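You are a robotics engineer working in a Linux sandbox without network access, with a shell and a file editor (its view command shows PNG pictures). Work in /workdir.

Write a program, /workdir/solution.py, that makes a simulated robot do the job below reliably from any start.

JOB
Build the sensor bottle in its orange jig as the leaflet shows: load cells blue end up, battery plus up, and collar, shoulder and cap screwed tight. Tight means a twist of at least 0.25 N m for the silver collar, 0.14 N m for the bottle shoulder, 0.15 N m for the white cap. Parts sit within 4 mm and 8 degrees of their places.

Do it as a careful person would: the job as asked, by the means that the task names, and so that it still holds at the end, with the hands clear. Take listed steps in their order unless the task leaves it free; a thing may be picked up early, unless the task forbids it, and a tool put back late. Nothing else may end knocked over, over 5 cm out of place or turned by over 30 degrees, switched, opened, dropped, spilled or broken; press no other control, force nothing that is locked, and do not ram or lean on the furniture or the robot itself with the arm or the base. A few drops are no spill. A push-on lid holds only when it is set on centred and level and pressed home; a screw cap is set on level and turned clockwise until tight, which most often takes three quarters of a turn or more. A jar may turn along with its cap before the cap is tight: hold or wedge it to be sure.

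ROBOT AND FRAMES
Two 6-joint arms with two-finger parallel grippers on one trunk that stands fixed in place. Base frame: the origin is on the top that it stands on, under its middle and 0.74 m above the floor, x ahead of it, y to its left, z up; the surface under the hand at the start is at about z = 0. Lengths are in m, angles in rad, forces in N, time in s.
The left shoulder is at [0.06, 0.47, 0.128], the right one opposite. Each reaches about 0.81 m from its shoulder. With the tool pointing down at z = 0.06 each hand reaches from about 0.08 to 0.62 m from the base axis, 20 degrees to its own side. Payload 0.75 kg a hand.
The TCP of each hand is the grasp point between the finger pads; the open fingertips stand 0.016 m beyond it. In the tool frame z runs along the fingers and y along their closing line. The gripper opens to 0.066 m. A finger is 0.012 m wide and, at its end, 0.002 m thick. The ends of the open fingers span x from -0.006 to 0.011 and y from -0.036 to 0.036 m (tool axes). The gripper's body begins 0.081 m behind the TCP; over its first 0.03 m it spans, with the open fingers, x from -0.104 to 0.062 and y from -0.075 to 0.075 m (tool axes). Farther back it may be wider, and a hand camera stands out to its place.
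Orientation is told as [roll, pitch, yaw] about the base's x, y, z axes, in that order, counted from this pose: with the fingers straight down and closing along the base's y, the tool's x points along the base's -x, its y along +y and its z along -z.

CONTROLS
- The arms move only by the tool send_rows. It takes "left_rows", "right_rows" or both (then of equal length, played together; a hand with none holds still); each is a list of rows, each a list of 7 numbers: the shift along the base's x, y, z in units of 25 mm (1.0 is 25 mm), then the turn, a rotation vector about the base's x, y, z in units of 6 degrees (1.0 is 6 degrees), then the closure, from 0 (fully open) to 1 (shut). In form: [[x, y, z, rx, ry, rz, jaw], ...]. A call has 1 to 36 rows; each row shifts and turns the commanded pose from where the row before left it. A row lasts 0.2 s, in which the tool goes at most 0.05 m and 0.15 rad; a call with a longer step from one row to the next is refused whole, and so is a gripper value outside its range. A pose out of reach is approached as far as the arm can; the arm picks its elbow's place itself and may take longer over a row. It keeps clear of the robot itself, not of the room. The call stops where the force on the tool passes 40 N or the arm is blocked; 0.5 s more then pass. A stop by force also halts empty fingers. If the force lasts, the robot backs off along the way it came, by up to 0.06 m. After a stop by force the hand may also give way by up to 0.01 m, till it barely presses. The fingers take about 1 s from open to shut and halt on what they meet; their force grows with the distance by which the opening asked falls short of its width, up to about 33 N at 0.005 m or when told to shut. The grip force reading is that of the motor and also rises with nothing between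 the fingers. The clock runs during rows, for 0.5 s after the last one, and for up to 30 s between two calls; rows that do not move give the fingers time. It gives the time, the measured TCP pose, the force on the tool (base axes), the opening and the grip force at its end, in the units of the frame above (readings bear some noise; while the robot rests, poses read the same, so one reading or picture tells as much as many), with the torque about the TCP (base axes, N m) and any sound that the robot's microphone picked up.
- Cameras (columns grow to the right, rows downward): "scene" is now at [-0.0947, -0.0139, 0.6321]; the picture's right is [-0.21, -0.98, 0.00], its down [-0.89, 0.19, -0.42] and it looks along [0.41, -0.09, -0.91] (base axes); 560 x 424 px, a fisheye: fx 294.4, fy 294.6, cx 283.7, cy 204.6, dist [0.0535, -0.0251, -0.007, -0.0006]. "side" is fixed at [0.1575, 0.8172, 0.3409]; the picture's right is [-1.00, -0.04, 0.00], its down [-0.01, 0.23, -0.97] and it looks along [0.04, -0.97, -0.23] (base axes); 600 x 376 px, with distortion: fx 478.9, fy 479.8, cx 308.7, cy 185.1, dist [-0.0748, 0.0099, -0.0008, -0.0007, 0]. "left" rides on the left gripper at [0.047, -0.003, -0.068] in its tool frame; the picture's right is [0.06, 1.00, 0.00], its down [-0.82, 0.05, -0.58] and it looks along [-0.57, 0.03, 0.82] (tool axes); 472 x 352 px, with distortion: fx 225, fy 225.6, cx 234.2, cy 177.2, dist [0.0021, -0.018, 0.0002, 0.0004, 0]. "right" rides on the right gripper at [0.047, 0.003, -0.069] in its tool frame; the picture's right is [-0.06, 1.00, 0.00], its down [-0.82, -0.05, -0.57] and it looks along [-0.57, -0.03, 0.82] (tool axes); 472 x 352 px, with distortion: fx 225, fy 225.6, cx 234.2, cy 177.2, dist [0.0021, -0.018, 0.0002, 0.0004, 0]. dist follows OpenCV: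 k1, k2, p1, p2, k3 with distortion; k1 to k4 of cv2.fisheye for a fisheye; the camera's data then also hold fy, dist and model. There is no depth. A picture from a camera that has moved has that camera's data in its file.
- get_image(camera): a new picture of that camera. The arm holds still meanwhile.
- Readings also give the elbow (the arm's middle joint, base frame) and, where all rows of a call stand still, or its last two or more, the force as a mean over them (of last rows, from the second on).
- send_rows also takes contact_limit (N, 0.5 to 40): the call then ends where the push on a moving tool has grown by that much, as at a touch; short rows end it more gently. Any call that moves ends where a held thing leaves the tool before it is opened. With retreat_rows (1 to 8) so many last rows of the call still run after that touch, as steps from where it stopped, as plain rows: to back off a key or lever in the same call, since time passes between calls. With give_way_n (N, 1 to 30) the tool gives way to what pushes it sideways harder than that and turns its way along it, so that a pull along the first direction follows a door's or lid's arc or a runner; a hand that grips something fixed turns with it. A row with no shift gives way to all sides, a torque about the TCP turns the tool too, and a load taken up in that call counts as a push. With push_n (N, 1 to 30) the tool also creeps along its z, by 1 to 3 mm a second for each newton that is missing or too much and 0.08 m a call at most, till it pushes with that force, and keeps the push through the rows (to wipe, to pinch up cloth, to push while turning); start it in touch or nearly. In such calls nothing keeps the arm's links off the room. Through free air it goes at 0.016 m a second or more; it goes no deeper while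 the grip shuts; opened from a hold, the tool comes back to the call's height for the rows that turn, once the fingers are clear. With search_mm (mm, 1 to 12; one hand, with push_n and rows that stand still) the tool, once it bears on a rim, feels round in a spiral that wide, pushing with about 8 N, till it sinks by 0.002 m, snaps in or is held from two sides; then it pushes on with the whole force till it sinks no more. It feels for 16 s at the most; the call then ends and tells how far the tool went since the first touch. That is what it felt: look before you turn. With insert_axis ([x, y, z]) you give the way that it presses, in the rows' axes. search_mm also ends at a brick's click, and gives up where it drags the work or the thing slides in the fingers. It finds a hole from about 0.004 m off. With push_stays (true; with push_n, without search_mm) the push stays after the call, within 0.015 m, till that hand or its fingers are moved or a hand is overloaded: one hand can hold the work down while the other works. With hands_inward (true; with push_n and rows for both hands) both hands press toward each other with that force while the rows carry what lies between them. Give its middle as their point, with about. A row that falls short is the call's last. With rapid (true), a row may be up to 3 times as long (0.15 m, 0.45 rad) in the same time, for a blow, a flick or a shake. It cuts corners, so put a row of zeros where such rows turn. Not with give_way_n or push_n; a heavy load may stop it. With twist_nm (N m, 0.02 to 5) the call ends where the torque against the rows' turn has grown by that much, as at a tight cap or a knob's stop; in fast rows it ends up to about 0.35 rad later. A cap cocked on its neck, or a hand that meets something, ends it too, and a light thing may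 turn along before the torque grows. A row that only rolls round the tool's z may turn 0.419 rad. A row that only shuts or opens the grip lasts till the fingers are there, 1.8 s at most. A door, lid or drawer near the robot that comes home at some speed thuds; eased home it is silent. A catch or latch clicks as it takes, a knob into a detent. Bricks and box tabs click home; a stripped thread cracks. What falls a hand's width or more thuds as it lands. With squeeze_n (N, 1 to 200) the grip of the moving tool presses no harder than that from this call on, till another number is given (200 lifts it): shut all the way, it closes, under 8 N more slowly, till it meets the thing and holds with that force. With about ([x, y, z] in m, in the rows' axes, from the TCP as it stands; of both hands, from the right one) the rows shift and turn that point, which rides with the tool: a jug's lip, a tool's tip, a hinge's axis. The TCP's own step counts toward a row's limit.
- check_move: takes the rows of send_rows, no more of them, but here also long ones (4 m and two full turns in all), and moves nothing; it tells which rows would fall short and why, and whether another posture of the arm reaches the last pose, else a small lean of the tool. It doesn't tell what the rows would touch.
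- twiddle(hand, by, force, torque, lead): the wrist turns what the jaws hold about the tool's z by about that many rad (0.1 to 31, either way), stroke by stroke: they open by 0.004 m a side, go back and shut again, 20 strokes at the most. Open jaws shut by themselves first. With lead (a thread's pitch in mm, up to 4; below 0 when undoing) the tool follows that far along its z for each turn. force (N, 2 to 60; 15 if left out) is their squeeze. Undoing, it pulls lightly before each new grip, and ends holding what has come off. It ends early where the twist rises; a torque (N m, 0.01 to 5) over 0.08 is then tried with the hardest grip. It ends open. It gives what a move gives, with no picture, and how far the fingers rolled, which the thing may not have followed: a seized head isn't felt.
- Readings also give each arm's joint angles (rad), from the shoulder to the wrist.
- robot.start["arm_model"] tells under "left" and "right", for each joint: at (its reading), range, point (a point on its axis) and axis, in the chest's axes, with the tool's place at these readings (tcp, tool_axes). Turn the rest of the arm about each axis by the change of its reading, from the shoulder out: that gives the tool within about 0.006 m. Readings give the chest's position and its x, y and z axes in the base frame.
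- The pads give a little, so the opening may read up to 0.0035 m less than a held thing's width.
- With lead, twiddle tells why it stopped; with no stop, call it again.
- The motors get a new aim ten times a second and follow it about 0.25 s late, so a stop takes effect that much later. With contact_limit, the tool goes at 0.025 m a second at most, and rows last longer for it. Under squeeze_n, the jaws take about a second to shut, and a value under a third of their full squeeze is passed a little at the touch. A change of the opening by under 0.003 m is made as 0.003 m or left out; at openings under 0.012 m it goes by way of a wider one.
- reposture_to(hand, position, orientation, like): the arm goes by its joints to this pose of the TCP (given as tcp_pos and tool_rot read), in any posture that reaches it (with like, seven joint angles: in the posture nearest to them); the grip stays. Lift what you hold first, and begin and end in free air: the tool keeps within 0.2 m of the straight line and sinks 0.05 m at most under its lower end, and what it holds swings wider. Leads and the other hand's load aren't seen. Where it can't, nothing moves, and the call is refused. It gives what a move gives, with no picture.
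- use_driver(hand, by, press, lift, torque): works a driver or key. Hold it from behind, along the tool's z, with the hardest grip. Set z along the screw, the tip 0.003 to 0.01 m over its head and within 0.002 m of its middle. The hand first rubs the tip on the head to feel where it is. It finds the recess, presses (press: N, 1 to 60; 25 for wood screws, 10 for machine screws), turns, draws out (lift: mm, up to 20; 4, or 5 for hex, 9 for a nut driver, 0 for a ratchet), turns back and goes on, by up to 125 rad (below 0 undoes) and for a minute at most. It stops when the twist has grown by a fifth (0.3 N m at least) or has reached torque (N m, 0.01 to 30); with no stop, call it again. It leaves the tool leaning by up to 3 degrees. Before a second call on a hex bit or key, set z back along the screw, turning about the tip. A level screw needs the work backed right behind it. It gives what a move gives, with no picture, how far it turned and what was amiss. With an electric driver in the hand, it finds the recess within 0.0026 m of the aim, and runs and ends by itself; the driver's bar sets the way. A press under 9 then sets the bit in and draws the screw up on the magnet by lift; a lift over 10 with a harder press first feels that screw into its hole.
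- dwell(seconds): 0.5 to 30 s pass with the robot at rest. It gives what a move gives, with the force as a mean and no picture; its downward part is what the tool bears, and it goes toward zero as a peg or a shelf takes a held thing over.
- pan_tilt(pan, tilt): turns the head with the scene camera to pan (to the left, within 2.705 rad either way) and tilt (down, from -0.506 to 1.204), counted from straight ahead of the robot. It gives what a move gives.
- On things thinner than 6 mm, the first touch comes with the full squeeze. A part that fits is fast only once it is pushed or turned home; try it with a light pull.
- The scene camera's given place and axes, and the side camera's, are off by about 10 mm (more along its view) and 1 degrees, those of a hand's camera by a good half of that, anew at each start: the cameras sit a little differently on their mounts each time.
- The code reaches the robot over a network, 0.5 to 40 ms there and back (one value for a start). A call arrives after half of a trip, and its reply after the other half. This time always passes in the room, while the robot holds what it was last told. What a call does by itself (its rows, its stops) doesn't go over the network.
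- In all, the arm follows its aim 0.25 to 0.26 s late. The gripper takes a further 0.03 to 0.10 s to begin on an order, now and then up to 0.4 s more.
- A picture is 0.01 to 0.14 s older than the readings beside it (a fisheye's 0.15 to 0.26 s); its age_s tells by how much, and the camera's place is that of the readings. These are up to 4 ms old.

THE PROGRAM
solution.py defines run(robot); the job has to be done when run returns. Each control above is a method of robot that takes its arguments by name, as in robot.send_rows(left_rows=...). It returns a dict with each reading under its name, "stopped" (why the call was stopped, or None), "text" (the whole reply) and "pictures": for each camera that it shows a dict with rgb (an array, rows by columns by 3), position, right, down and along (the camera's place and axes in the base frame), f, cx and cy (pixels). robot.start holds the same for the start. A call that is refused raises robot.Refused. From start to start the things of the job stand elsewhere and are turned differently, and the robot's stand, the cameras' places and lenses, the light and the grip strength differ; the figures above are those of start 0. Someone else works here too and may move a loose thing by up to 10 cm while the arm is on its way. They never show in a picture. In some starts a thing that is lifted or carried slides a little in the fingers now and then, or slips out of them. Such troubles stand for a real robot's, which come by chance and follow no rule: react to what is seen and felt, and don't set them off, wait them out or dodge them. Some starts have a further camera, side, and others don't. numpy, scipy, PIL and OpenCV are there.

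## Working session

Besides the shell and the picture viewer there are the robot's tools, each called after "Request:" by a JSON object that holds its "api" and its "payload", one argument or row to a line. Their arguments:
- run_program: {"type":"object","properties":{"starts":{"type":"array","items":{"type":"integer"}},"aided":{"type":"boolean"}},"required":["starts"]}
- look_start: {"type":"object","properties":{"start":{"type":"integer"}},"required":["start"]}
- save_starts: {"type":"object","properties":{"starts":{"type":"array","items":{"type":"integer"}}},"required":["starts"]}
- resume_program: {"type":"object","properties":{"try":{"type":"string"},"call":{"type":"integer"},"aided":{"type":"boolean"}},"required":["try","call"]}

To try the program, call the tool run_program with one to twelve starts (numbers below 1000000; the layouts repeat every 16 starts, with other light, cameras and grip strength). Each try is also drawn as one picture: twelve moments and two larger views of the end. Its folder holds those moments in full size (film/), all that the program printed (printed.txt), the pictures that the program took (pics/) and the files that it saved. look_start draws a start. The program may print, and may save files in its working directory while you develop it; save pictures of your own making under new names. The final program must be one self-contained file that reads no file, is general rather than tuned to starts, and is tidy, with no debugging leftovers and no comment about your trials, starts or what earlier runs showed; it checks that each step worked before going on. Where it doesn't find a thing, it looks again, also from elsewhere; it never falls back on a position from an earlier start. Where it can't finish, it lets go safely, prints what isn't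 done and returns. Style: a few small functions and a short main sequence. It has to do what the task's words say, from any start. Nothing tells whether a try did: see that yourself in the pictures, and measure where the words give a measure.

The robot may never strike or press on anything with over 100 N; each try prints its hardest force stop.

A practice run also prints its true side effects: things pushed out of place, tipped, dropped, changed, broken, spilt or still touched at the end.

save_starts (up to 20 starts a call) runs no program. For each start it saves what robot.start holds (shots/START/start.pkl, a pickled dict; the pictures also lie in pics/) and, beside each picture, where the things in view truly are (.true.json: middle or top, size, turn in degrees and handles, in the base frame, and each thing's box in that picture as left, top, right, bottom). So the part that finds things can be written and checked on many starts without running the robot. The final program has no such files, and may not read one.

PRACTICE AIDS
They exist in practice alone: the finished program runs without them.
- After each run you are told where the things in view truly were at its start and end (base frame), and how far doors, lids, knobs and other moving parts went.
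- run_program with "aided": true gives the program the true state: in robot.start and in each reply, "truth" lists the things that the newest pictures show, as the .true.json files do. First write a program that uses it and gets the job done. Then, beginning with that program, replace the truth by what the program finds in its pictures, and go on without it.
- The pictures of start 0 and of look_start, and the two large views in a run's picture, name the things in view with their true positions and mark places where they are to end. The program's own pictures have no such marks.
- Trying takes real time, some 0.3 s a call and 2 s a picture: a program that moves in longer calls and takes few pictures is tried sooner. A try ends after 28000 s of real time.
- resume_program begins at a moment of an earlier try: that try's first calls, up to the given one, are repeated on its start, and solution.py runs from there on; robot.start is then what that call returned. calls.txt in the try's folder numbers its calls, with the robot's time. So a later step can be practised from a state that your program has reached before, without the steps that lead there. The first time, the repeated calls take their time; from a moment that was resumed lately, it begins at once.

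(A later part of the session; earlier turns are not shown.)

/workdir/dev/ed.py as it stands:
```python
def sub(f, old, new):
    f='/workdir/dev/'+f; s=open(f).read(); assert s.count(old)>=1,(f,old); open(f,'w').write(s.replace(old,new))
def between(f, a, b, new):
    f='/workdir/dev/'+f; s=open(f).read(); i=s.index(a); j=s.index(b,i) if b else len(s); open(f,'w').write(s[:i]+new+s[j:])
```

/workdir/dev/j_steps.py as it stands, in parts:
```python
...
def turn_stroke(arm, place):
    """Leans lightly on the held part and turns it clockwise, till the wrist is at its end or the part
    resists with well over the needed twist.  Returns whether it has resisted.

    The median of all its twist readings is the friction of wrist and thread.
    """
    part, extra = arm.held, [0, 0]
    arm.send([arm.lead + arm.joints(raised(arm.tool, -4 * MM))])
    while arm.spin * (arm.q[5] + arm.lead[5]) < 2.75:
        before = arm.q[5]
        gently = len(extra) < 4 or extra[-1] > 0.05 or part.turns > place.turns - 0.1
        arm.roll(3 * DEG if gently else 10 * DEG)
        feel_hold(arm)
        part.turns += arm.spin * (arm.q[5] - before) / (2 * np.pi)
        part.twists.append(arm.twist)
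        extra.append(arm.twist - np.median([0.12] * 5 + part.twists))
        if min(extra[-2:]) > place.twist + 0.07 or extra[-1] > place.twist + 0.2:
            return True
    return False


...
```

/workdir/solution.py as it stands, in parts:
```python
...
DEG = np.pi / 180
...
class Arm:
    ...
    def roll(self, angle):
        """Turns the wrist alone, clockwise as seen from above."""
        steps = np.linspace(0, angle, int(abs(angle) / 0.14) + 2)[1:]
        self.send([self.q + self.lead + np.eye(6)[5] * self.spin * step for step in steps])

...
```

```bash
cd /workdir/dev; cat e_arm.py; cat i_bench.py
```

```text
# ---------------------------------------------------------------- moving an arm

class Setback(Exception):
    """A step did not work out."""


class Arm:
    """One arm.  Each joint sags and trails its command by a dead band; the moves make up for both."""

    SAG = np.array([0, 39, 30, 80, 60, 0]) / 1000
    BAND = np.array([4, 10, 8, 3, 3.3, 4.4]) / 1000
    ROW = np.r_[[25 * MM] * 3, [6 * DEG] * 3]
    OPEN = 66

    def __init__(self, robot, side):
        self.robot, self.side, self.chain = robot, side, Chain(robot.start, side)
        self.read(robot.start)
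        self.lead, self.bias, self.jaw, self.held = np.zeros(6), np.zeros(6), 0.0, None
        self.spin = np.sign(self.chain.axes[5] @ self.chain.tool[:3, 2])
        self.told_mount = inv(tool_pose(robot.start, side)) @ View(robot.start["pictures"][side]).T
        self.calibration = Calibration(self.chain, self.told_mount)

    @property
    def tool(self):
        return self.calibration.tool(self.q)

    def read(self, reply):
        self.reply = reply
        self.q = self.chain.inverse(tool_pose(reply, self.side))
        self.width = reply[self.side + "_gripper_width"] / MM

    def call(self, control, **arguments):
        try:
            self.read(control(**arguments))
        except self.robot.Refused as refusal:
            raise Setback(f"a move was refused: {refusal}") from refusal

    def command(self, aim):
        """The pose to command so that the arm, sagging, comes to these joint angles."""
        return self.chain.forward(aim + self.SAG * self.chain.levers(aim) + self.bias)

    def send(self, aims):
        """Commands these joint angles in turn.  Returns why the arm stopped short, if it did."""
        rows = []
        for a, b in pairwise(self.command(aim) for aim in [self.q + self.lead, *aims]):
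            step = gap(a, b) / self.ROW
            count = int(max(norm(step[:3]) / 1.95, norm(step[3:]) / 1.4)) + 1
            rows += [[*(step / count), self.jaw]] * count
        for i in range(0, len(rows), 36):
            self.call(self.robot.send_rows, **{self.side + "_rows": rows[i:i + 36]})
            if self.reply["stopped"] or "out of reach" in self.reply["text"]:
                self.lead = np.zeros(6)
                return self.reply["stopped"] or "out of reach"
        self.lead = aims[-1] - self.q
        return None

    def reposture(self, q):
        """Goes to these joint angles by the joints, however the elbow is bent now."""
        T = self.command(q)
        angles = Rotation.from_matrix(T[:3, :3] @ TOOL_DOWN).as_euler("xyz")
        self.call(self.robot.reposture_to, hand=self.side, position=T[:3, 3].tolist(),
                  orientation=angles.tolist(), like=np.insert(q, 2, 0).tolist())
        self.lead = q - self.q

    def follow(self, path, stride=35):
        """Goes through these joint angles, by so many millimetres a row at the most."""
        aims, q, lead = [], self.q, np.clip(self.lead, -self.BAND, self.BAND)
        for goal in path:
            lead = np.where(np.abs(goal - q) > 0.7 * self.BAND + 0.002, np.sign(goal - q) * self.BAND, lead)
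            rows = int(self.sweep(q, goal) / (stride * MM) * 1.4) + 1
            shares = np.linspace(0, 1, rows + 1)[1:]
            shares = 0.6 * shares + 0.4 * (1 - np.cos(np.pi * shares)) / 2
            aims += [q + lead + (goal - q) * share for share in shares]
            q = goal
        stopped = self.send(aims)
        lead = np.clip(self.lead, -self.BAND, self.BAND)
        self.lead, self.bias = lead, 0.9 * (self.bias + self.lead - lead)
        if stopped:
            raise Setback(f"the {self.side} arm stopped: {stopped}")

    def sweep(self, a, b):
        """How far the hand travels between two postures; a turn counts as at a 0.27 m radius."""
        steps = [gap(p, q) for p, q in pairwise(map(self.chain.forward, np.linspace(a, b, 5)))]
        return 4 * max(max(norm(step[:3]), 0.27 * norm(step[3:])) for step in steps)

    def joints(self, goal):
        q = self.calibration.joints(goal)
        if q is None:
            raise Setback(f"out of the {self.side} arm's reach")
        return q

    def go(self, goal, within=3, stride=12):
        """Takes the tool straight to this pose, till it is within so many millimetres."""
        for _ in range(4):
            start = self.tool
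            step = gap(start, goal)
            if norm(step[:3]) < within * MM and norm(step[3:]) < 0.4 * within * DEG:
                return
            legs = int(norm(step[:3]) / 0.03) + 1
            self.follow([self.joints(moved(start, step * (i + 1) / legs)) for i in range(legs)], stride)

    def lower(self, goal, point=(0, 0, 0), within=0.4):
        """Comes down on this pose in small steps, steering the given point of the tool, till it is
        there or stands on something.  Returns how far above the pose it has stopped.

        The joints that lower the hand never turn back, so only the first has a dead band to cross.
        """
        spot = apply(goal, point)
        slopes = self.chain.jacobian(self.q, spot)
        swing, pressing = slopes[:3, 0], -slopes[2] @ self.lead - np.abs(slopes[2]) @ self.BAND
        for i in range(40):
            tool = self.tool
            miss, turn = spot - apply(tool, point), gap(tool, goal)[3:]
            if miss[2] > -within * MM or pressing > 8 * MM:
                break
            aside, drop = miss @ unit(swing), np.clip(-0.35 * miss[2], 0.8 * MM, 6 * MM)
            if abs(aside) > within * MM and miss[2] > -2.5 * MM and i < 16:
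                drop = 0
            along = np.clip(0.7 * (miss * [1, 1, 0] - aside * unit(swing)), -0.5 * drop, 0.5 * drop)
            turn *= 0.5 * (miss[2] < -5 * MM and norm(turn) > 0.7 * DEG)
            aim = self.lead + self.joints(moved(tool @ pose(point), np.r_[along - Z * drop, turn]) @ inv(pose(point)))
            lead = np.clip(aim[0] - self.q[0], -0.007, 0.007)
            if abs(aside) > 0.75 * within * MM:
                aim[0] += 0.5 * aside / norm(swing) + np.sign(aside) * max(0, 0.003 - np.sign(aside) * lead)
            else:
                aim[0] -= 0.3 * lead
            if self.send([aim]):
                break
            sunk = apply(tool, point)[2] - apply(self.tool, point)[2]
            pressing = max(min(pressing, 0), pressing + drop - 1.15 * max(sunk, 0))
            note("   step", None, None, "h %.1f drop %.1f sunk %.1f pressing %.1f fz %.1f" % (-miss[2] / MM - sunk / MM, drop / MM, sunk / MM, pressing / MM, self.reply[self.side + "_force"][2]))
        return apply(self.tool, point)[2] - spot[2]

    def roll(self, angle):
        """Turns the wrist alone, clockwise as seen from above."""
        steps = np.linspace(0, angle, int(abs(angle) / 0.14) + 2)[1:]
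        self.send([self.q + self.lead + np.eye(6)[5] * self.spin * step for step in steps])

    @property
    def twist(self):
        return self.reply[self.side + "_wrist_torque"][2]

    def grip(self, width):
        """Sets the opening in millimetres."""
        self.jaw = float(np.clip(1 - width / self.OPEN, 0, 1))
        self.send([self.q + self.lead] * 3)

    def look(self):
        """A picture from the hand's camera, which is placed where the calibration puts it."""
        view = View(self.robot.get_image(camera=self.side)["pictures"][self.side])
        view.T = self.tool @ self.calibration.mount
        if self.held:
            self.held.T = self.tool @ self.held.in_hand
        return view

    @property
    def fingers(self):
        """The fingers as the hand's camera sees them."""
        return Body(Mesh(finger_faces(self.width) + knuckle_faces(self.width)), inv(self.calibration.mount))


# ---------------------------------------------------------------- the bench

class Bench:
    """The arms and everything that is known to be on the table."""

    def __init__(self, robot):
        self.robot, self.slots, self.sockets = robot, {}, {kind: [] for kind in SOCKETS}
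        self.arms = [Arm(robot, side) for side in ("left", "right")]
        self.things = [Thing("foot", pose(arm.chain.shoulder * [1, 1, 0])) for arm in self.arms]
        self.things.append(Thing("mast", pose()))

    def other(self, arm):
        return self.arms[arm is self.arms[0]]

    def all(self, kind):
        return [thing for thing in self.things if thing.kind == kind]

    def one(self, kind):
        return self.all(kind)[0]

    def add(self, kind, T):
        """Notes a thing that has been found, and what it holds."""
        thing = Thing(kind, T, Place(T))
        self.things += [thing] + [Thing("frame", T)] * (kind == "jig")
        for part in CONTENTS.get(kind, []):
            for socket in SOCKETS[part]:
                place = Place(T @ socket, 0.019 if part == "weight" else 0.013, thing, drop=0.003)
                self.sockets[part].append(place)
                self.things.append(Thing(part, place.T @ pose(turn=Y * 3 * DEG * (part == "pad")), place))
        return thing

    def free(self, places):
        return [place for place in places if all(thing.place is not place for thing in self.things)]

    def travel(self, arm, q):
        arm.follow(Space(self, arm).route(q))

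    def parked(self, arm):
        return norm(arm.q - PARKED) < 0.1

    def park(self, arm):
        if not self.parked(arm):
            self.travel(arm, PARKED)

    def see(self, arm, view, doubts, reach):
        """Fits the given things, whose poses have these covariances, to a picture from this arm."""
        to_camera, bodies = inv(view.T), {}
        turn = both(to_camera[:3, :3])
        for thing in self.things:
            if thing in doubts:
                bodies[thing] = Body(thing.mesh, to_camera @ thing.T, turn @ doubts[thing] @ turn.T)
            elif thing.kind not in FURNITURE and any(norm((thing.T - other.T)[:2, 3]) < 0.16 for other in doubts):
                bodies[thing] = Body(thing.mesh, to_camera @ thing.T)
        fit(view, [*bodies.values(), arm.fingers], reach)
        return bodies


PARKED = np.array([0.0, -0.35, 1.75, 0, 1.7, 0])
FURNITURE = ("foot", "mast", "leaflet", "scope", "bin")
LOOSE = ("shoulder", "board", "battery", "ring", "collar", "cap")


def viewpoints(bench, arm, target, count):
    """Postures, as unlike each other as can be, from which the hand's camera sees this point."""
    space, found = Space(bench, arm), []
    for yaw in range(0, 360, 20):
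        for tilt, distance in ((0, 0.24), (20, 0.25), (40, 0.28), (55, 0.32)):
            R = pose(turn=Z * yaw * DEG) @ pose(turn=-Y * tilt * DEG) @ pose(turn=TOOL_DOWN)
            sight = arm.told_mount[:3, 3] + distance * unit(np.array([-0.3, 0, 1]))
            q = arm.calibration.joints(pose(target) @ R @ pose(-sight), 2)
            if strain(q) is not None and strain(q) < 1 and space.room(q, arm.OPEN) > 0.029:
                found.append((q, tilt))
    if not found:
        return []
    chosen = [min(found, key=lambda entry: strain(entry[0]) + entry[1] / 100)[0]]
    while len(chosen) < min(count, len(found)):
        chosen.append(max(found, key=lambda entry: min(norm(entry[0] - q) for q in chosen) - entry[1] / 100)[0])
    return chosen


def overview(bench, pan):
    """A picture from the head.  The arms' feet in it tell where the camera truly is."""
    bench.robot.pan_tilt(pan=pan, tilt=1.2)
    bench.robot.dwell(seconds=0.5)
    view = View(bench.robot.get_image(camera="scene")["pictures"]["scene"])
    feet = Mesh([face for foot in bench.all("foot") for face in placed(FOOT, pose(foot.T[:3, 3] / MM))])
    told, A = inv(view.T), lever_arm(inv(view.T)[:3, 3])
    guesses = [pose(Z * depth * MM, Z * roll * DEG) @ told for depth in range(-40, 41, 20) for roll in (-1.5, 0, 1.5)]
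    body = best_fit(view, feet, guesses, A @ spread(10, 1) @ A.T, 15)
    note("overview", view, [body], gap(view.T, inv(body.T)))
    if body.match > 0.55:
        view.T = inv(body.T)
    return view


def look_round(bench, middles=()):
    """Pictures of the table: from the head, and then from the hands round about these points."""
    for arm in bench.arms:
        bench.park(arm)
    for pan in (-0.3, 0.2, -0.8):
        yield overview(bench, pan)
    for arm in bench.arms:
        yield arm.look()
    for middle, arm in product(middles, bench.arms):
        for q in viewpoints(bench, arm, middle, 3):
            bench.travel(arm, q)
            yield arm.look()
        bench.park(arm)


def survey(bench):
    """Finds the jig, the holders with their parts, the furniture and as many loose parts as show."""
    for view in look_round(bench):
        for kind in LOOKS:
            T = None if bench.all(kind) else search(view, bench.things, kind)
            if T is not None:
                bench.add(kind, T)
        missing = [kind for kind in ("leaflet", "jig", "rack", "stand") if not bench.all(kind)]
        if not missing:
            return
    raise Setback(f"the {missing[0]} is nowhere to be seen")


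def find(bench, kind, part=None):
    """Looks for a part on the table till it is seen, and notes where the other loose parts are now."""
    middles = [thing.T[:3, 3] * [1, 1, 0] for thing in [part, bench.one("jig"), bench.one("stand")] if thing]
    others = [thing for thing in bench.things
              if thing is not part and thing.kind in LOOSE and thing.place and not thing.place.holder]
    for view in look_round(bench, middles):
        for other in others if view.fisheye else []:
            T = search(view, [thing for thing in bench.things if thing not in (part, other)], other.kind)
            if T is not None:
                other.T, other.place = T, Place(T)
        T = search(view, [thing for thing in bench.things if thing is not part], kind)
        if T is not None:
            part = part or bench.add(kind, T)
            part.T, part.place = T, Place(T)
            return part
    raise Setback(f"the {kind} is nowhere to be seen")


def find_mount(arm, views):
    """Where the camera sits on the hand, from the open fingers: they are what stays dark in all these pictures."""
    told, shadow = inv(arm.told_mount), copy(views[0])
    brightest = np.max([view.rgb.max(2) for view in views], axis=0)
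    shadow.rgb = np.dstack([np.interp(brightest, [85, 120], [32, 130])] * 3).astype(np.float32)
    guesses = [pose(Z * depth * MM) @ told for depth in range(-20, 21, 4)]
    body = best_fit(shadow, arm.fingers.mesh, guesses, spread(5, 0.6), 50)
    note("fingers", shadow, [body], arm.side, gap(told, body.T))
    if body.match < 0.8:
        raise Setback(f"the {arm.side} camera does not show the fingers")
    return inv(body.T)


def calibrate(bench, arm):
    """Finds where the camera sits on the hand, and the arm's errors, from pictures of the jig."""
    jig, landmark, shots = bench.one("jig"), Mesh(SHAPES["jig"] + SHAPES["frame"]), []
    for q in viewpoints(bench, arm, jig.T[:3, 3] + Z * 0.04, 5):
        bench.travel(arm, q)
        shots.append((arm.q, arm.look()))
    bench.park(arm)
    arm.calibration = Calibration(arm.chain, find_mount(arm, [view for _, view in shots]))
    for q, view in shots:
        expected = inv(arm.calibration.camera(q)[0]) @ jig.T
        body = best_fit(view, landmark, [pose(Z * depth) @ expected for depth in (-0.015, 0, 0.015)],
                        spread(10, 4), 40, [arm.fingers])
        note("calibrate", view, [body], arm.side, gap(expected, body.T))
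        if body.match > 0.6:
            camera = jig.T @ inv(body.T)
            A = both(camera[:3, :3]) @ lever_arm(-body.T[:3, 3])
            arm.calibration.learn(q, camera, 4 * A @ body.doubt @ A.T)
    if len(arm.calibration.sightings) < 3:
        raise Setback(f"the {arm.side} camera does not show the jig")
```

```bash
cd /workdir/dev; cat a_base.py g_grips.py h_find.py
```

```text
"""Builds the sensor bottle in its jig with two arms.

The head camera finds the things on the table.  Each of them has a small 3D model, which is
fitted to the edges in the hand cameras' pictures; that tells where a part and its place truly
are, and the arm is corrected until the two line up.  Every grip, seat and thread is checked,
and after a setback the part is looked for anew.  The main sequence is at the end of the file.
Lengths are in metres unless told otherwise, and poses are 4 x 4 matrices.
"""
from collections import namedtuple
from contextlib import suppress
from copy import copy
from functools import cache
from itertools import pairwise, product

import cv2
import numpy as np
from scipy.ndimage import maximum_filter
from scipy.optimize import linear_sum_assignment
from scipy.spatial import cKDTree
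from scipy.spatial.transform import Rotation

MM = 0.001
DEG = np.pi / 180
X, Y, Z = np.eye(3)
TOOL_DOWN = np.diag([-1.0, 1.0, -1.0])


# ---------------------------------------------------------------- poses

def pose(shift=(0, 0, 0), turn=(0, 0, 0)):
    """A pose from a shift and a rotation vector or matrix."""
    T = np.eye(4)
    T[:3, :3] = turn if np.ndim(turn) == 2 else cv2.Rodrigues(np.array(turn, float))[0]
    T[:3, 3] = shift
    return T


def inv(T):
    return pose(-T[:3, :3].T @ T[:3, 3], T[:3, :3].T)


def apply(T, points):
    return np.asarray(points) @ T[:3, :3].T + T[:3, 3]


def rotvec(R):
    return Rotation.from_matrix(R[:3, :3]).as_rotvec()


def gap(A, B):
    """The shift and the turn that take pose A to pose B."""
    return np.r_[B[:3, 3] - A[:3, 3], rotvec(B[:3, :3] @ A[:3, :3].T)]


def moved(T, step):
    """Pose T after a shift and a turn about its own origin."""
    return pose(T[:3, 3] + step[:3], pose(turn=step[3:])[:3, :3] @ T[:3, :3])


def norm(v):
    return np.linalg.norm(v, axis=-1)


def unit(v):
    return v / (norm(v)[..., None] + 1e-12)


def raised(T, height):
    return pose(Z * height) @ T


def angle_about(axis, a, b):
    """The turn about the axis that takes direction a toward direction b."""
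    return np.arctan2(axis @ np.cross(a, b), a @ b - (a @ axis) * (b @ axis))


def tool_pose(reading, side):
    R = Rotation.from_euler("xyz", reading[side + "_tool_rot"]).as_matrix()
    return pose(reading[side + "_tcp_pos"], R @ TOOL_DOWN)


class Chain:
    """The kinematics of one arm."""

    def __init__(self, start, side):
        model = start["arm_model"][side]
        used = [i for i, axis in enumerate(model["axis"]) if any(axis)]
        chest = np.array(start["chest position"])
        self.zero = np.array(model["at"])[used]
        self.points = np.array(model["point"])[used] + chest
        self.axes = unit(np.array(model["axis"])[used])
        R = Rotation.from_matrix(np.array(model["tool_axes"]).T).as_matrix()
        self.tool = pose(model["tcp"] + chest, R)
        self.shoulder = self.points[1]

    def links(self, q):
        """How the links have moved from where the model tells them."""
        T, result = np.eye(4), []
        for axis, point, angle in zip(self.axes, self.points, q - self.zero):
            link = pose(turn=axis * angle)
            link[:3, 3] = point - link[:3, :3] @ point
            T = T @ link
            result.append(T)
        return np.array(result)

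    def forward(self, q):
        return self.links(q)[-1] @ self.tool

    def joint_axes(self, q):
        """A point on each joint's axis, and its direction."""
        links = self.links(q)
        return (np.einsum("nij,nj->ni", links[:, :3, :3], self.points) + links[:, :3, 3],
                np.einsum("nij,nj->ni", links[:, :3, :3], self.axes))

    def jacobian(self, q, point):
        """How each joint shifts this point of the tool, and turns the tool."""
        points, axes = self.joint_axes(q)
        return np.c_[np.cross(axes, point - points), axes].T

    def levers(self, q):
        """The lever by which the hand's weight works on each joint."""
        return self.jacobian(q, apply(self.forward(q), [0, 0, -0.1]))[2]

    def inverse(self, goal, forward=None, rounds=3):
        """The joint angles at which forward() gives this pose of the tool, or None."""
        aim = goal
        for _ in range(rounds - 1):
            q = self.ideal_inverse(aim)
            if q is None:
                return None
            aim = goal @ inv((forward or self.forward)(q)) @ aim
        return self.ideal_inverse(aim)

    def ideal_inverse(self, goal):
        def turned(*joints):
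            return np.linalg.multi_dot([np.eye(3)] + [pose(turn=axes[i] * turns[i])[:3, :3] for i in joints])

        axes, turns, z = self.axes, np.zeros(6), self.tool[:3, 2]
        shoulder, elbow, wrist = self.points[[1, 2, 4]]
        whole = goal @ inv(self.tool)
        upper, fore, reach = elbow - shoulder, wrist - elbow, apply(whole, wrist) - shoulder
        bend = (reach @ reach - upper @ upper - fore @ fore) / (2 * norm(upper) * norm(fore))
        if abs(bend) >= 1:
            return None
        turns[0] = angle_about(axes[0], wrist - shoulder, reach)
        turns[2] = np.arccos(bend) - angle_about(axes[2], upper, fore)
        turns[1] = angle_about(axes[1], upper + turned(2) @ fore, reach @ turned(0))
        rest = turned(0, 1, 2).T @ whole[:3, :3]
        turns[3] = angle_about(axes[3], z, rest @ z)
        turns[4] = angle_about(axes[4], z, rest @ z @ turned(3))
        turns[5] = angle_about(axes[5], axes[4], rest @ axes[4] @ turned(3, 4))
        return (self.zero + turns + np.pi) % (2 * np.pi) - np.pi


# ---------------------------------------------------------------- choosing arms and grips

class Grip:
    """One way to pinch a kind of part.  Its grasps differ only by turns under which the part looks the same."""

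    def __init__(self, width, gape, tilt, cost, grasps):
        self.width, self.gape, self.tilt, self.cost, self.grasps = width, gape, tilt, cost, grasps


def grips(width, gape, height, holds, sides=(0,), alike=15, off_axis=0, cost=0):
    """Grips of this width at this height of a part, in millimetres and degrees.

    Each hold is the hand's tilt toward its camera's side and the point of the fingers (x, z) that
    lies on the part's axis; the first hold is preferred.
    """
    for rank, (tilt, x, z) in enumerate(holds):
        hand = pose(Z * height * MM, -Y * tilt * DEG) @ pose(turn=TOOL_DOWN) @ pose(-np.array([x, 0, z]) * MM)
        for side in sides:
            grasps = [pose(X * off_axis * MM, Z * (side + yaw) * DEG) @ hand for yaw in range(0, 360, alike)]
            yield Grip(width, gape, tilt, cost + 0.12 * rank, grasps)


GRIPS = {
    "weight": [*grips(14, 30, 104, [(tilt, 3, 9) for tilt in (10, 0, 20, 30, 40)])],
    "cell": [*grips(12, 20, 57, [(-4, 8, 11), (-12, 6, 11), (22, 0.5, 11), (30, 1, 11), (-20, 6, 11)], alike=180),
             *grips(12, 20, 57, [(40, 1.5, 11), (-30, 5, 11)], alike=180, cost=0.8),
             *grips(12, 20, 57, [(50, 2, 11)], alike=180, cost=2)],
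    "pad": [*grips(7.5, 13, 85, [(tilt, 3, 12.5) for tilt in (15, 20, 10, 5, 0)], (90, 270), 360, 2),
            *grips(7.5, 13, 85, [(tilt, 3, 12.5) for tilt in (-5, 30)], (90, 270), 360, 2, cost=0.9),
            *grips(7.5, 13, 85, [(tilt, 3, 12.5) for tilt in (-10, -25)], (90, 270), 360, 2, cost=2.2)],
    "collar": [*grips(50, 66, 20, [(0, 1, 8), (15, 3, 8), (30, 3, 8), (45, 3, 8)])],
    "board": [*grips(30.6, 39, 10, [(tilt, 3, 12) for tilt in (0, 10, 20, 30, 40)])],
    "battery": [*grips(24.2, 40, 16.5, [(tilt, 3, 13) for tilt in (0, 10, 20, 30, 40)])],
    "shoulder": [*grips(25.8, 42, 70, [(0, 1, 9), (20, 3, 10), (74, 4, 10), (-64, 2, 10), (82, 4, 10), (-74, 2, 10),
                                       (56, 4, 10), (-56, 2, 10), (95, 5, 10), (-95, -1, 10), (109, 7.5, 10)]),
                 *grips(61.6, 66, 16, [(tilt, 3, 10) for tilt in (109, -109, 90, -90, 128, -128, 75, -143)], cost=0.7)],
    "ring": [*grips(42.4, 58, 5, [(tilt, 3, 13.5) for tilt in (0, 10, 20, 30, 40)])],
    "cap": [*grips(33.6, 50, 9, [(0, 1, 11), (15, 3, 11), (30, 3, 11), (45, 3, 11)])],
}
LYING = pose([-0.0373, 0, 0.0379], Y * 109 * DEG)


class Place:
    """Where a part rests, and on or in what.

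    The part has to rise by the depth to come free, and comes and goes by way of the gate.
    It is let go the drop above its rest.  On a thread, it needs the twist to be tight.
    """

    def __init__(self, T, depth=0.025, holder=None, way_out=Z * 0.012, drop=0, thread=(0, 0, 0)):
        self.T, self.depth, self.holder, self.drop = T, depth, holder, drop
        self.twist, self.turns, self.sink = thread
        self.release, self.hover = raised(T, drop), raised(T, depth + 0.008)
        self.gate = pose(way_out) @ self.hover


def best_grasp(space, place, grip):
    """The cost and the grasp with which the arm is best at ease at this place."""
    arm, gape, rated, best = space.arm, grip.gape, [], (np.inf, None)
    if place.twist and abs(grip.tilt) > 50:
        return best
    for grasp in grip.grasps:
        if apply(place.release @ grasp, hand_cloud(gape)[0][::10])[:, 2].min() < 0:
            continue
        postures = []
        for T in (place.release, place.gate, place.hover):
            postures.append(arm.calibration.joints(T @ grasp, 2))
            if strain(postures[-1]) is None:
                break
        else:
            rated.append((max(map(strain, postures)), postures, grasp))
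    for cost, postures, grasp in sorted(rated, key=lambda entry: entry[0]):
        if cost >= best[0] - 0.1:
            break
        if space.room(postures[0], gape) > 0.7 * MM:
            rooms = [space.room(q, gape) for q in postures]
            cost += 1.5 * np.exp(-min(rooms) / 0.003) + np.exp(-rooms[1] / 0.01)
            if min(rooms) > 0.7 * MM and cost < best[0]:
                best = cost, grasp
    return best


def free_spots(bench, part, count=5):
    """Well spread points on the table that lie clear of all other things, best for both arms first."""
    grid = np.mgrid[-0.1:0.5:0.02, -0.4:0.4:0.02, 0:1].reshape(3, -1).T
    others = np.concatenate([thing.cloud for thing in bench.things if thing is not part])
    clear = cKDTree(others[others[:, 2] < 0.15] * [1, 1, 0]).query(grid)[0]
    far = np.array([norm((grid - arm.chain.shoulder)[:, :2]) for arm in bench.arms])
    worth = np.minimum(clear, 0.1) - 0.5 * np.maximum(far.max(0), 0.52) - 1e3 * (clear < 0.05)
    worth -= np.maximum(0, 0.12 - grid[:, 0]) + 2 * np.maximum(0, 0.3 - far.min(0))
    spots = []
    for _ in range(count):
        spots.append(grid[worth.argmax()])
        worth -= norm(grid - spots[-1]) < 0.07
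    return spots


def table_places(bench, part):
    places = [Place(pose(spot)) for spot in free_spots(bench, part)]
    if part.T[2, 2] < 0.5:
        places += [Place(place.T @ turn @ LYING) for place in places[:3] for turn in QUARTERS]
    return places


def stopovers(bench, part):
    """Places where the part can wait for another grip or the other arm."""
    if part.kind in bench.slots:
        return bench.free(bench.sockets[part.kind] + bench.slots[part.kind])
    return table_places(bench, part)


Leg = namedtuple("Leg", "arm grip take put place")


class Planner:
    """Finds out how one part is best moved."""

    STOPOVER = 1.5

    def __init__(self, bench, part):
        self.bench, self.part, self.ease = bench, part, cache(best_grasp)
        self.spaces = [Space(bench, arm, [part, *bench.arms]) for arm in bench.arms]

    def leg(self, source, goal, limit):
        """The cost and the best leg from one place to another, if there is one that costs less than the limit."""
        found = None
        for grip, space in product(GRIPS[self.part.kind], self.spaces):
            cost = grip.cost + 0.5 * self.part.mishaps.count((space.arm, grip))
            if cost < limit and cost + self.ease(space, source, grip)[0] < limit:
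                (taking, take), (putting, put) = self.ease(space, source, grip), self.ease(space, goal, grip)
                if cost + taking + putting < limit:
                    limit, found = cost + taking + putting, Leg(space.arm, grip, take, put, goal)
        return limit, found

    def way(self, target):
        """The cost and the first leg of the easiest way to the target."""
        costs, firsts = {place: np.inf for place in [target, *stopovers(self.bench, self.part)]}, {}
        place, spent = self.part.place, 0
        while place is not target and spent < np.inf:
            for goal in costs:
                before = spent + self.STOPOVER * (goal is not target)
                cost, leg = self.leg(place, goal, min(costs[goal], costs[target]) - before)
                if leg:
                    costs[goal], firsts[goal] = before + cost, firsts.get(place, leg)
            place = min(costs, key=costs.get)
            spent = costs.pop(place)
        return spent, firsts.get(target)

    def first_leg(self, target):
        leg = self.way(target)[1]
        if leg is None:
            raise Setback(f"there is no way to bring the {self.part.kind} to its place")
        note("plan", None, None, self.part.kind, self.way(target)[0], describe(leg, target))
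        return leg


def next_pair(bench, kind):
    """Pairs the waiting parts of this kind with the free slots.  Returns the most awkward pair that has a fair way."""
    slots = bench.free(bench.slots[kind])
    planners = [Planner(bench, part) for part in bench.all(kind) if part.place not in bench.slots[kind]]
    costs = np.array([[planner.leg(planner.part.place, slot, 3)[0] for slot in slots] for planner in planners])
    for row, column in sorted(zip(*linear_sum_assignment(costs)), key=lambda pair: -costs[pair]):
        if planners[row].way(slots[column])[0] < 4:
            break
    return planners[row].part, slots[column]


# ---------------------------------------------------------------- searching a picture

PITCH = 5 * MM
PLAN = np.mgrid[-0.2:0.76:PITCH, -0.76:0.76:PITCH, 0:1][..., 0].transpose(1, 2, 0)


def likeness(view, stuff):
    """How much each pixel looks like this material.  Bare metal shows only by its edges."""
    light, hue = view.tint[..., 0] - TINTS[STUFF["table"], 0], view.tint[..., 1:]
    grey, wanted = norm(hue) < 0.08, TINTS[STUFF[stuff], 1:]
    if stuff == "table":
        return np.clip(2 - np.abs(light + 0.02) / 0.04, 0, 1) * grey
    if stuff == "white":
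        return np.clip(light / 0.04, 0, 4) * grey
    if stuff == "black":
        return np.clip(-2 - light / 0.05, 0, 1) * grey
    if stuff == "metal":
        edges = np.abs(light - cv2.GaussianBlur(light, (0, 0), 2)) / 0.01
        return np.clip(edges - 0.3, 0, 1) * cv2.erode(np.float32(grey & (light > -0.17)), np.ones((5, 5)))
    return np.clip(3 * hue @ wanted / (wanted @ wanted) - 0.7, 0, 1) * np.maximum(unit(hue) @ unit(wanted), 0) ** 12


def uncovered(view, things):
    """Which pixels show none of these things."""
    free = np.ones(view.rgb.shape[:2], np.float32)
    for thing in things:
        points = apply(inv(view.T), thing.cloud)
        pixels = view.project(points[points[:, 2] > 0.3 * norm(points)])
        if len(pixels):
            cv2.fillConvexPoly(free, cv2.convexHull(pixels.round().astype(np.int32)), 0)
    return cv2.erode(free, np.ones((3, 3)))


def candidates(view, known, faces, stuffs, rests, furniture=False):
    """Scores and poses, best first, at which these materials of a shape stand out from the table.

    The shape may lie anywhere in any of the given rests.  The known things hide what is behind them.
    """
    @cache
    def layer(stuff, level):
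        """The likeness of the points at this level over the table, less that of their surroundings."""
        pixels = np.float32(view.project(apply(inv(view.T), PLAN + Z * level * 2 * PITCH)))
        like, seen = (cv2.remap(image, pixels, None, cv2.INTER_LINEAR) for image in (likes[stuff], free))
        around = cv2.blur(like, window) / (cv2.blur(seen, window) + 1e-3)
        return around if stuff == "table" else np.clip(like - seen * around, -1, 1)

    def score(stuff, rest):
        cells = np.round(apply(rest, marks[stuff]) / PITCH / [1, 1, 2]).astype(int)
        return np.maximum(sum(np.roll(layer(stuff, level), (-x, -y), (0, 1)) for x, y, level in cells), 0) / len(cells)

    free = uncovered(view, known)
    likes = {stuff: np.float32(likeness(view, stuff) * free) for stuff in [*stuffs, "table"]}
    marks = {stuff: Mesh([face for face in faces if face[1] == stuff]).samples(300 // len(stuffs)) for stuff in stuffs}
    window = (int(np.ptp(np.concatenate([*marks.values()]), axis=0).max() / PITCH) + 14,) * 2
    scores = np.array([np.prod([score(stuff, rest) for stuff in stuffs], 0) ** (1 / len(stuffs)) for rest in rests])
    scores *= PLAN[..., 0] > 0.2 if furniture else np.clip(2 * layer("table", 0) - 0.4, 0, 1)
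    peaks = np.argwhere((scores == maximum_filter(scores, (1, 9, 9))) & (scores > max(0.08, 0.7 * scores.max())))
    ranked = sorted(map(tuple, peaks), key=scores.__getitem__)[:-20:-1]
    return [(scores[rest, x, y], pose(PLAN[x, y]) @ rests[rest]) for rest, x, y in ranked]


def turns(first, last, step, rest=pose()):
    return [pose(turn=Z * yaw * DEG) @ rest for yaw in range(first, last, step)]


SOCKETS = {
    "weight": [pose(Z * 6 * MM)],
    "cell": [pose(np.array([-30, y, 6]) * MM) for y in RACK_ROWS],
    "pad": [pose(np.array([28.3, y, 6]) * MM, Z * np.pi) for y in RACK_ROWS],
}
LOOKS = {
    "leaflet": (["white"], turns(-40, 41, 4), True),
    "jig": (["orange", "green"], turns(-45, 45, 9)),
    "rack": (["blue", "black", "white"], turns(0, 360, 6)),
    "stand": (["brass", "white"], turns(-45, 45, 15)),
    "scope": (["black"], turns(-20, 21, 5), True),
    "bin": (["blue"], [pose()], True),
    "shoulder": (["green"], [pose()] + turns(0, 360, 20, LYING)),
    "board": (["purple"], [pose()]),
    "battery": (["yellow"], [pose()]),
    "ring": (["teal"], [pose()]),
    "collar": (["metal"], [pose()]),
    "cap": (["white"], [pose()]),
}
CONTENTS = {"rack": ["cell", "pad"], "stand": ["weight"]}


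def whole(kind):
    """The faces of a thing and of what it holds at the start."""
    faces = SHAPES[kind] + SHAPES["frame"] * (kind == "jig")
    return faces + [face for part in CONTENTS.get(kind, []) for T in SOCKETS[part]
                    for face in placed(SHAPES[part], pose(T[:3, 3] / MM, T[:3, :3]))]


def search(view, known, kind):
    """The pose at which the picture shows this kind of thing on the table, or None."""
    faces, to_camera, best, found = whole(kind), inv(view.T), 0.7, None
    mesh, doubt = Mesh(faces), spread([8, 8, 0.1], [0.1, 0.1, 8], to_camera[:3, :3])
    for score, T in candidates(view, known, faces, *LOOKS[kind]):
        near = [Body(thing.mesh, to_camera @ thing.T) for thing in known if norm((thing.T - T)[:2, 3]) < 0.25]
        body = best_fit(view, mesh, [to_camera @ T], doubt, 6, near)
        worth = np.sqrt(score * body.count) * body.match
        if worth > best and body.match > 0.35:
            best, found = worth, view.T @ body.T
            chosen = body  # dev
    note("search", *((view, [chosen]) if found is not None else (None, None)), kind, best, None if found is None else found[:3, 3] / MM)
    return found
```

```bash
cd /workdir/dev; python - <<'E'
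from ed import *
sub("j_steps.py", "arm.roll(3 * DEG if gently else 10 * DEG)", "arm.roll(2 * DEG if gently else 10 * DEG)")
E
python finalize.py; cp /workdir/solution.py old/final_v2.py; python -m py_compile /workdir/solution.py; grep -n "note\b\|# dev" /workdir/solution.py
```

```text
never read: ['run', '__init__', '_']
1656 lines; long: []
longest: [(32, 'outline'), (30, 'lower'), (26, 'candidates'), (24, 'best_grasp'), (20, 'slide_into_place'), (20, 'route'), (20, 'refine'), (19, 'turn_stroke')]
['log(']
```

```bash
cd /workdir; grep -n "log(" solution.py
```

```text
172:    return np.stack([0.25 * np.log(total), (r - g) / total, (r + g - 2 * b) / total / 1.7], -1)
```

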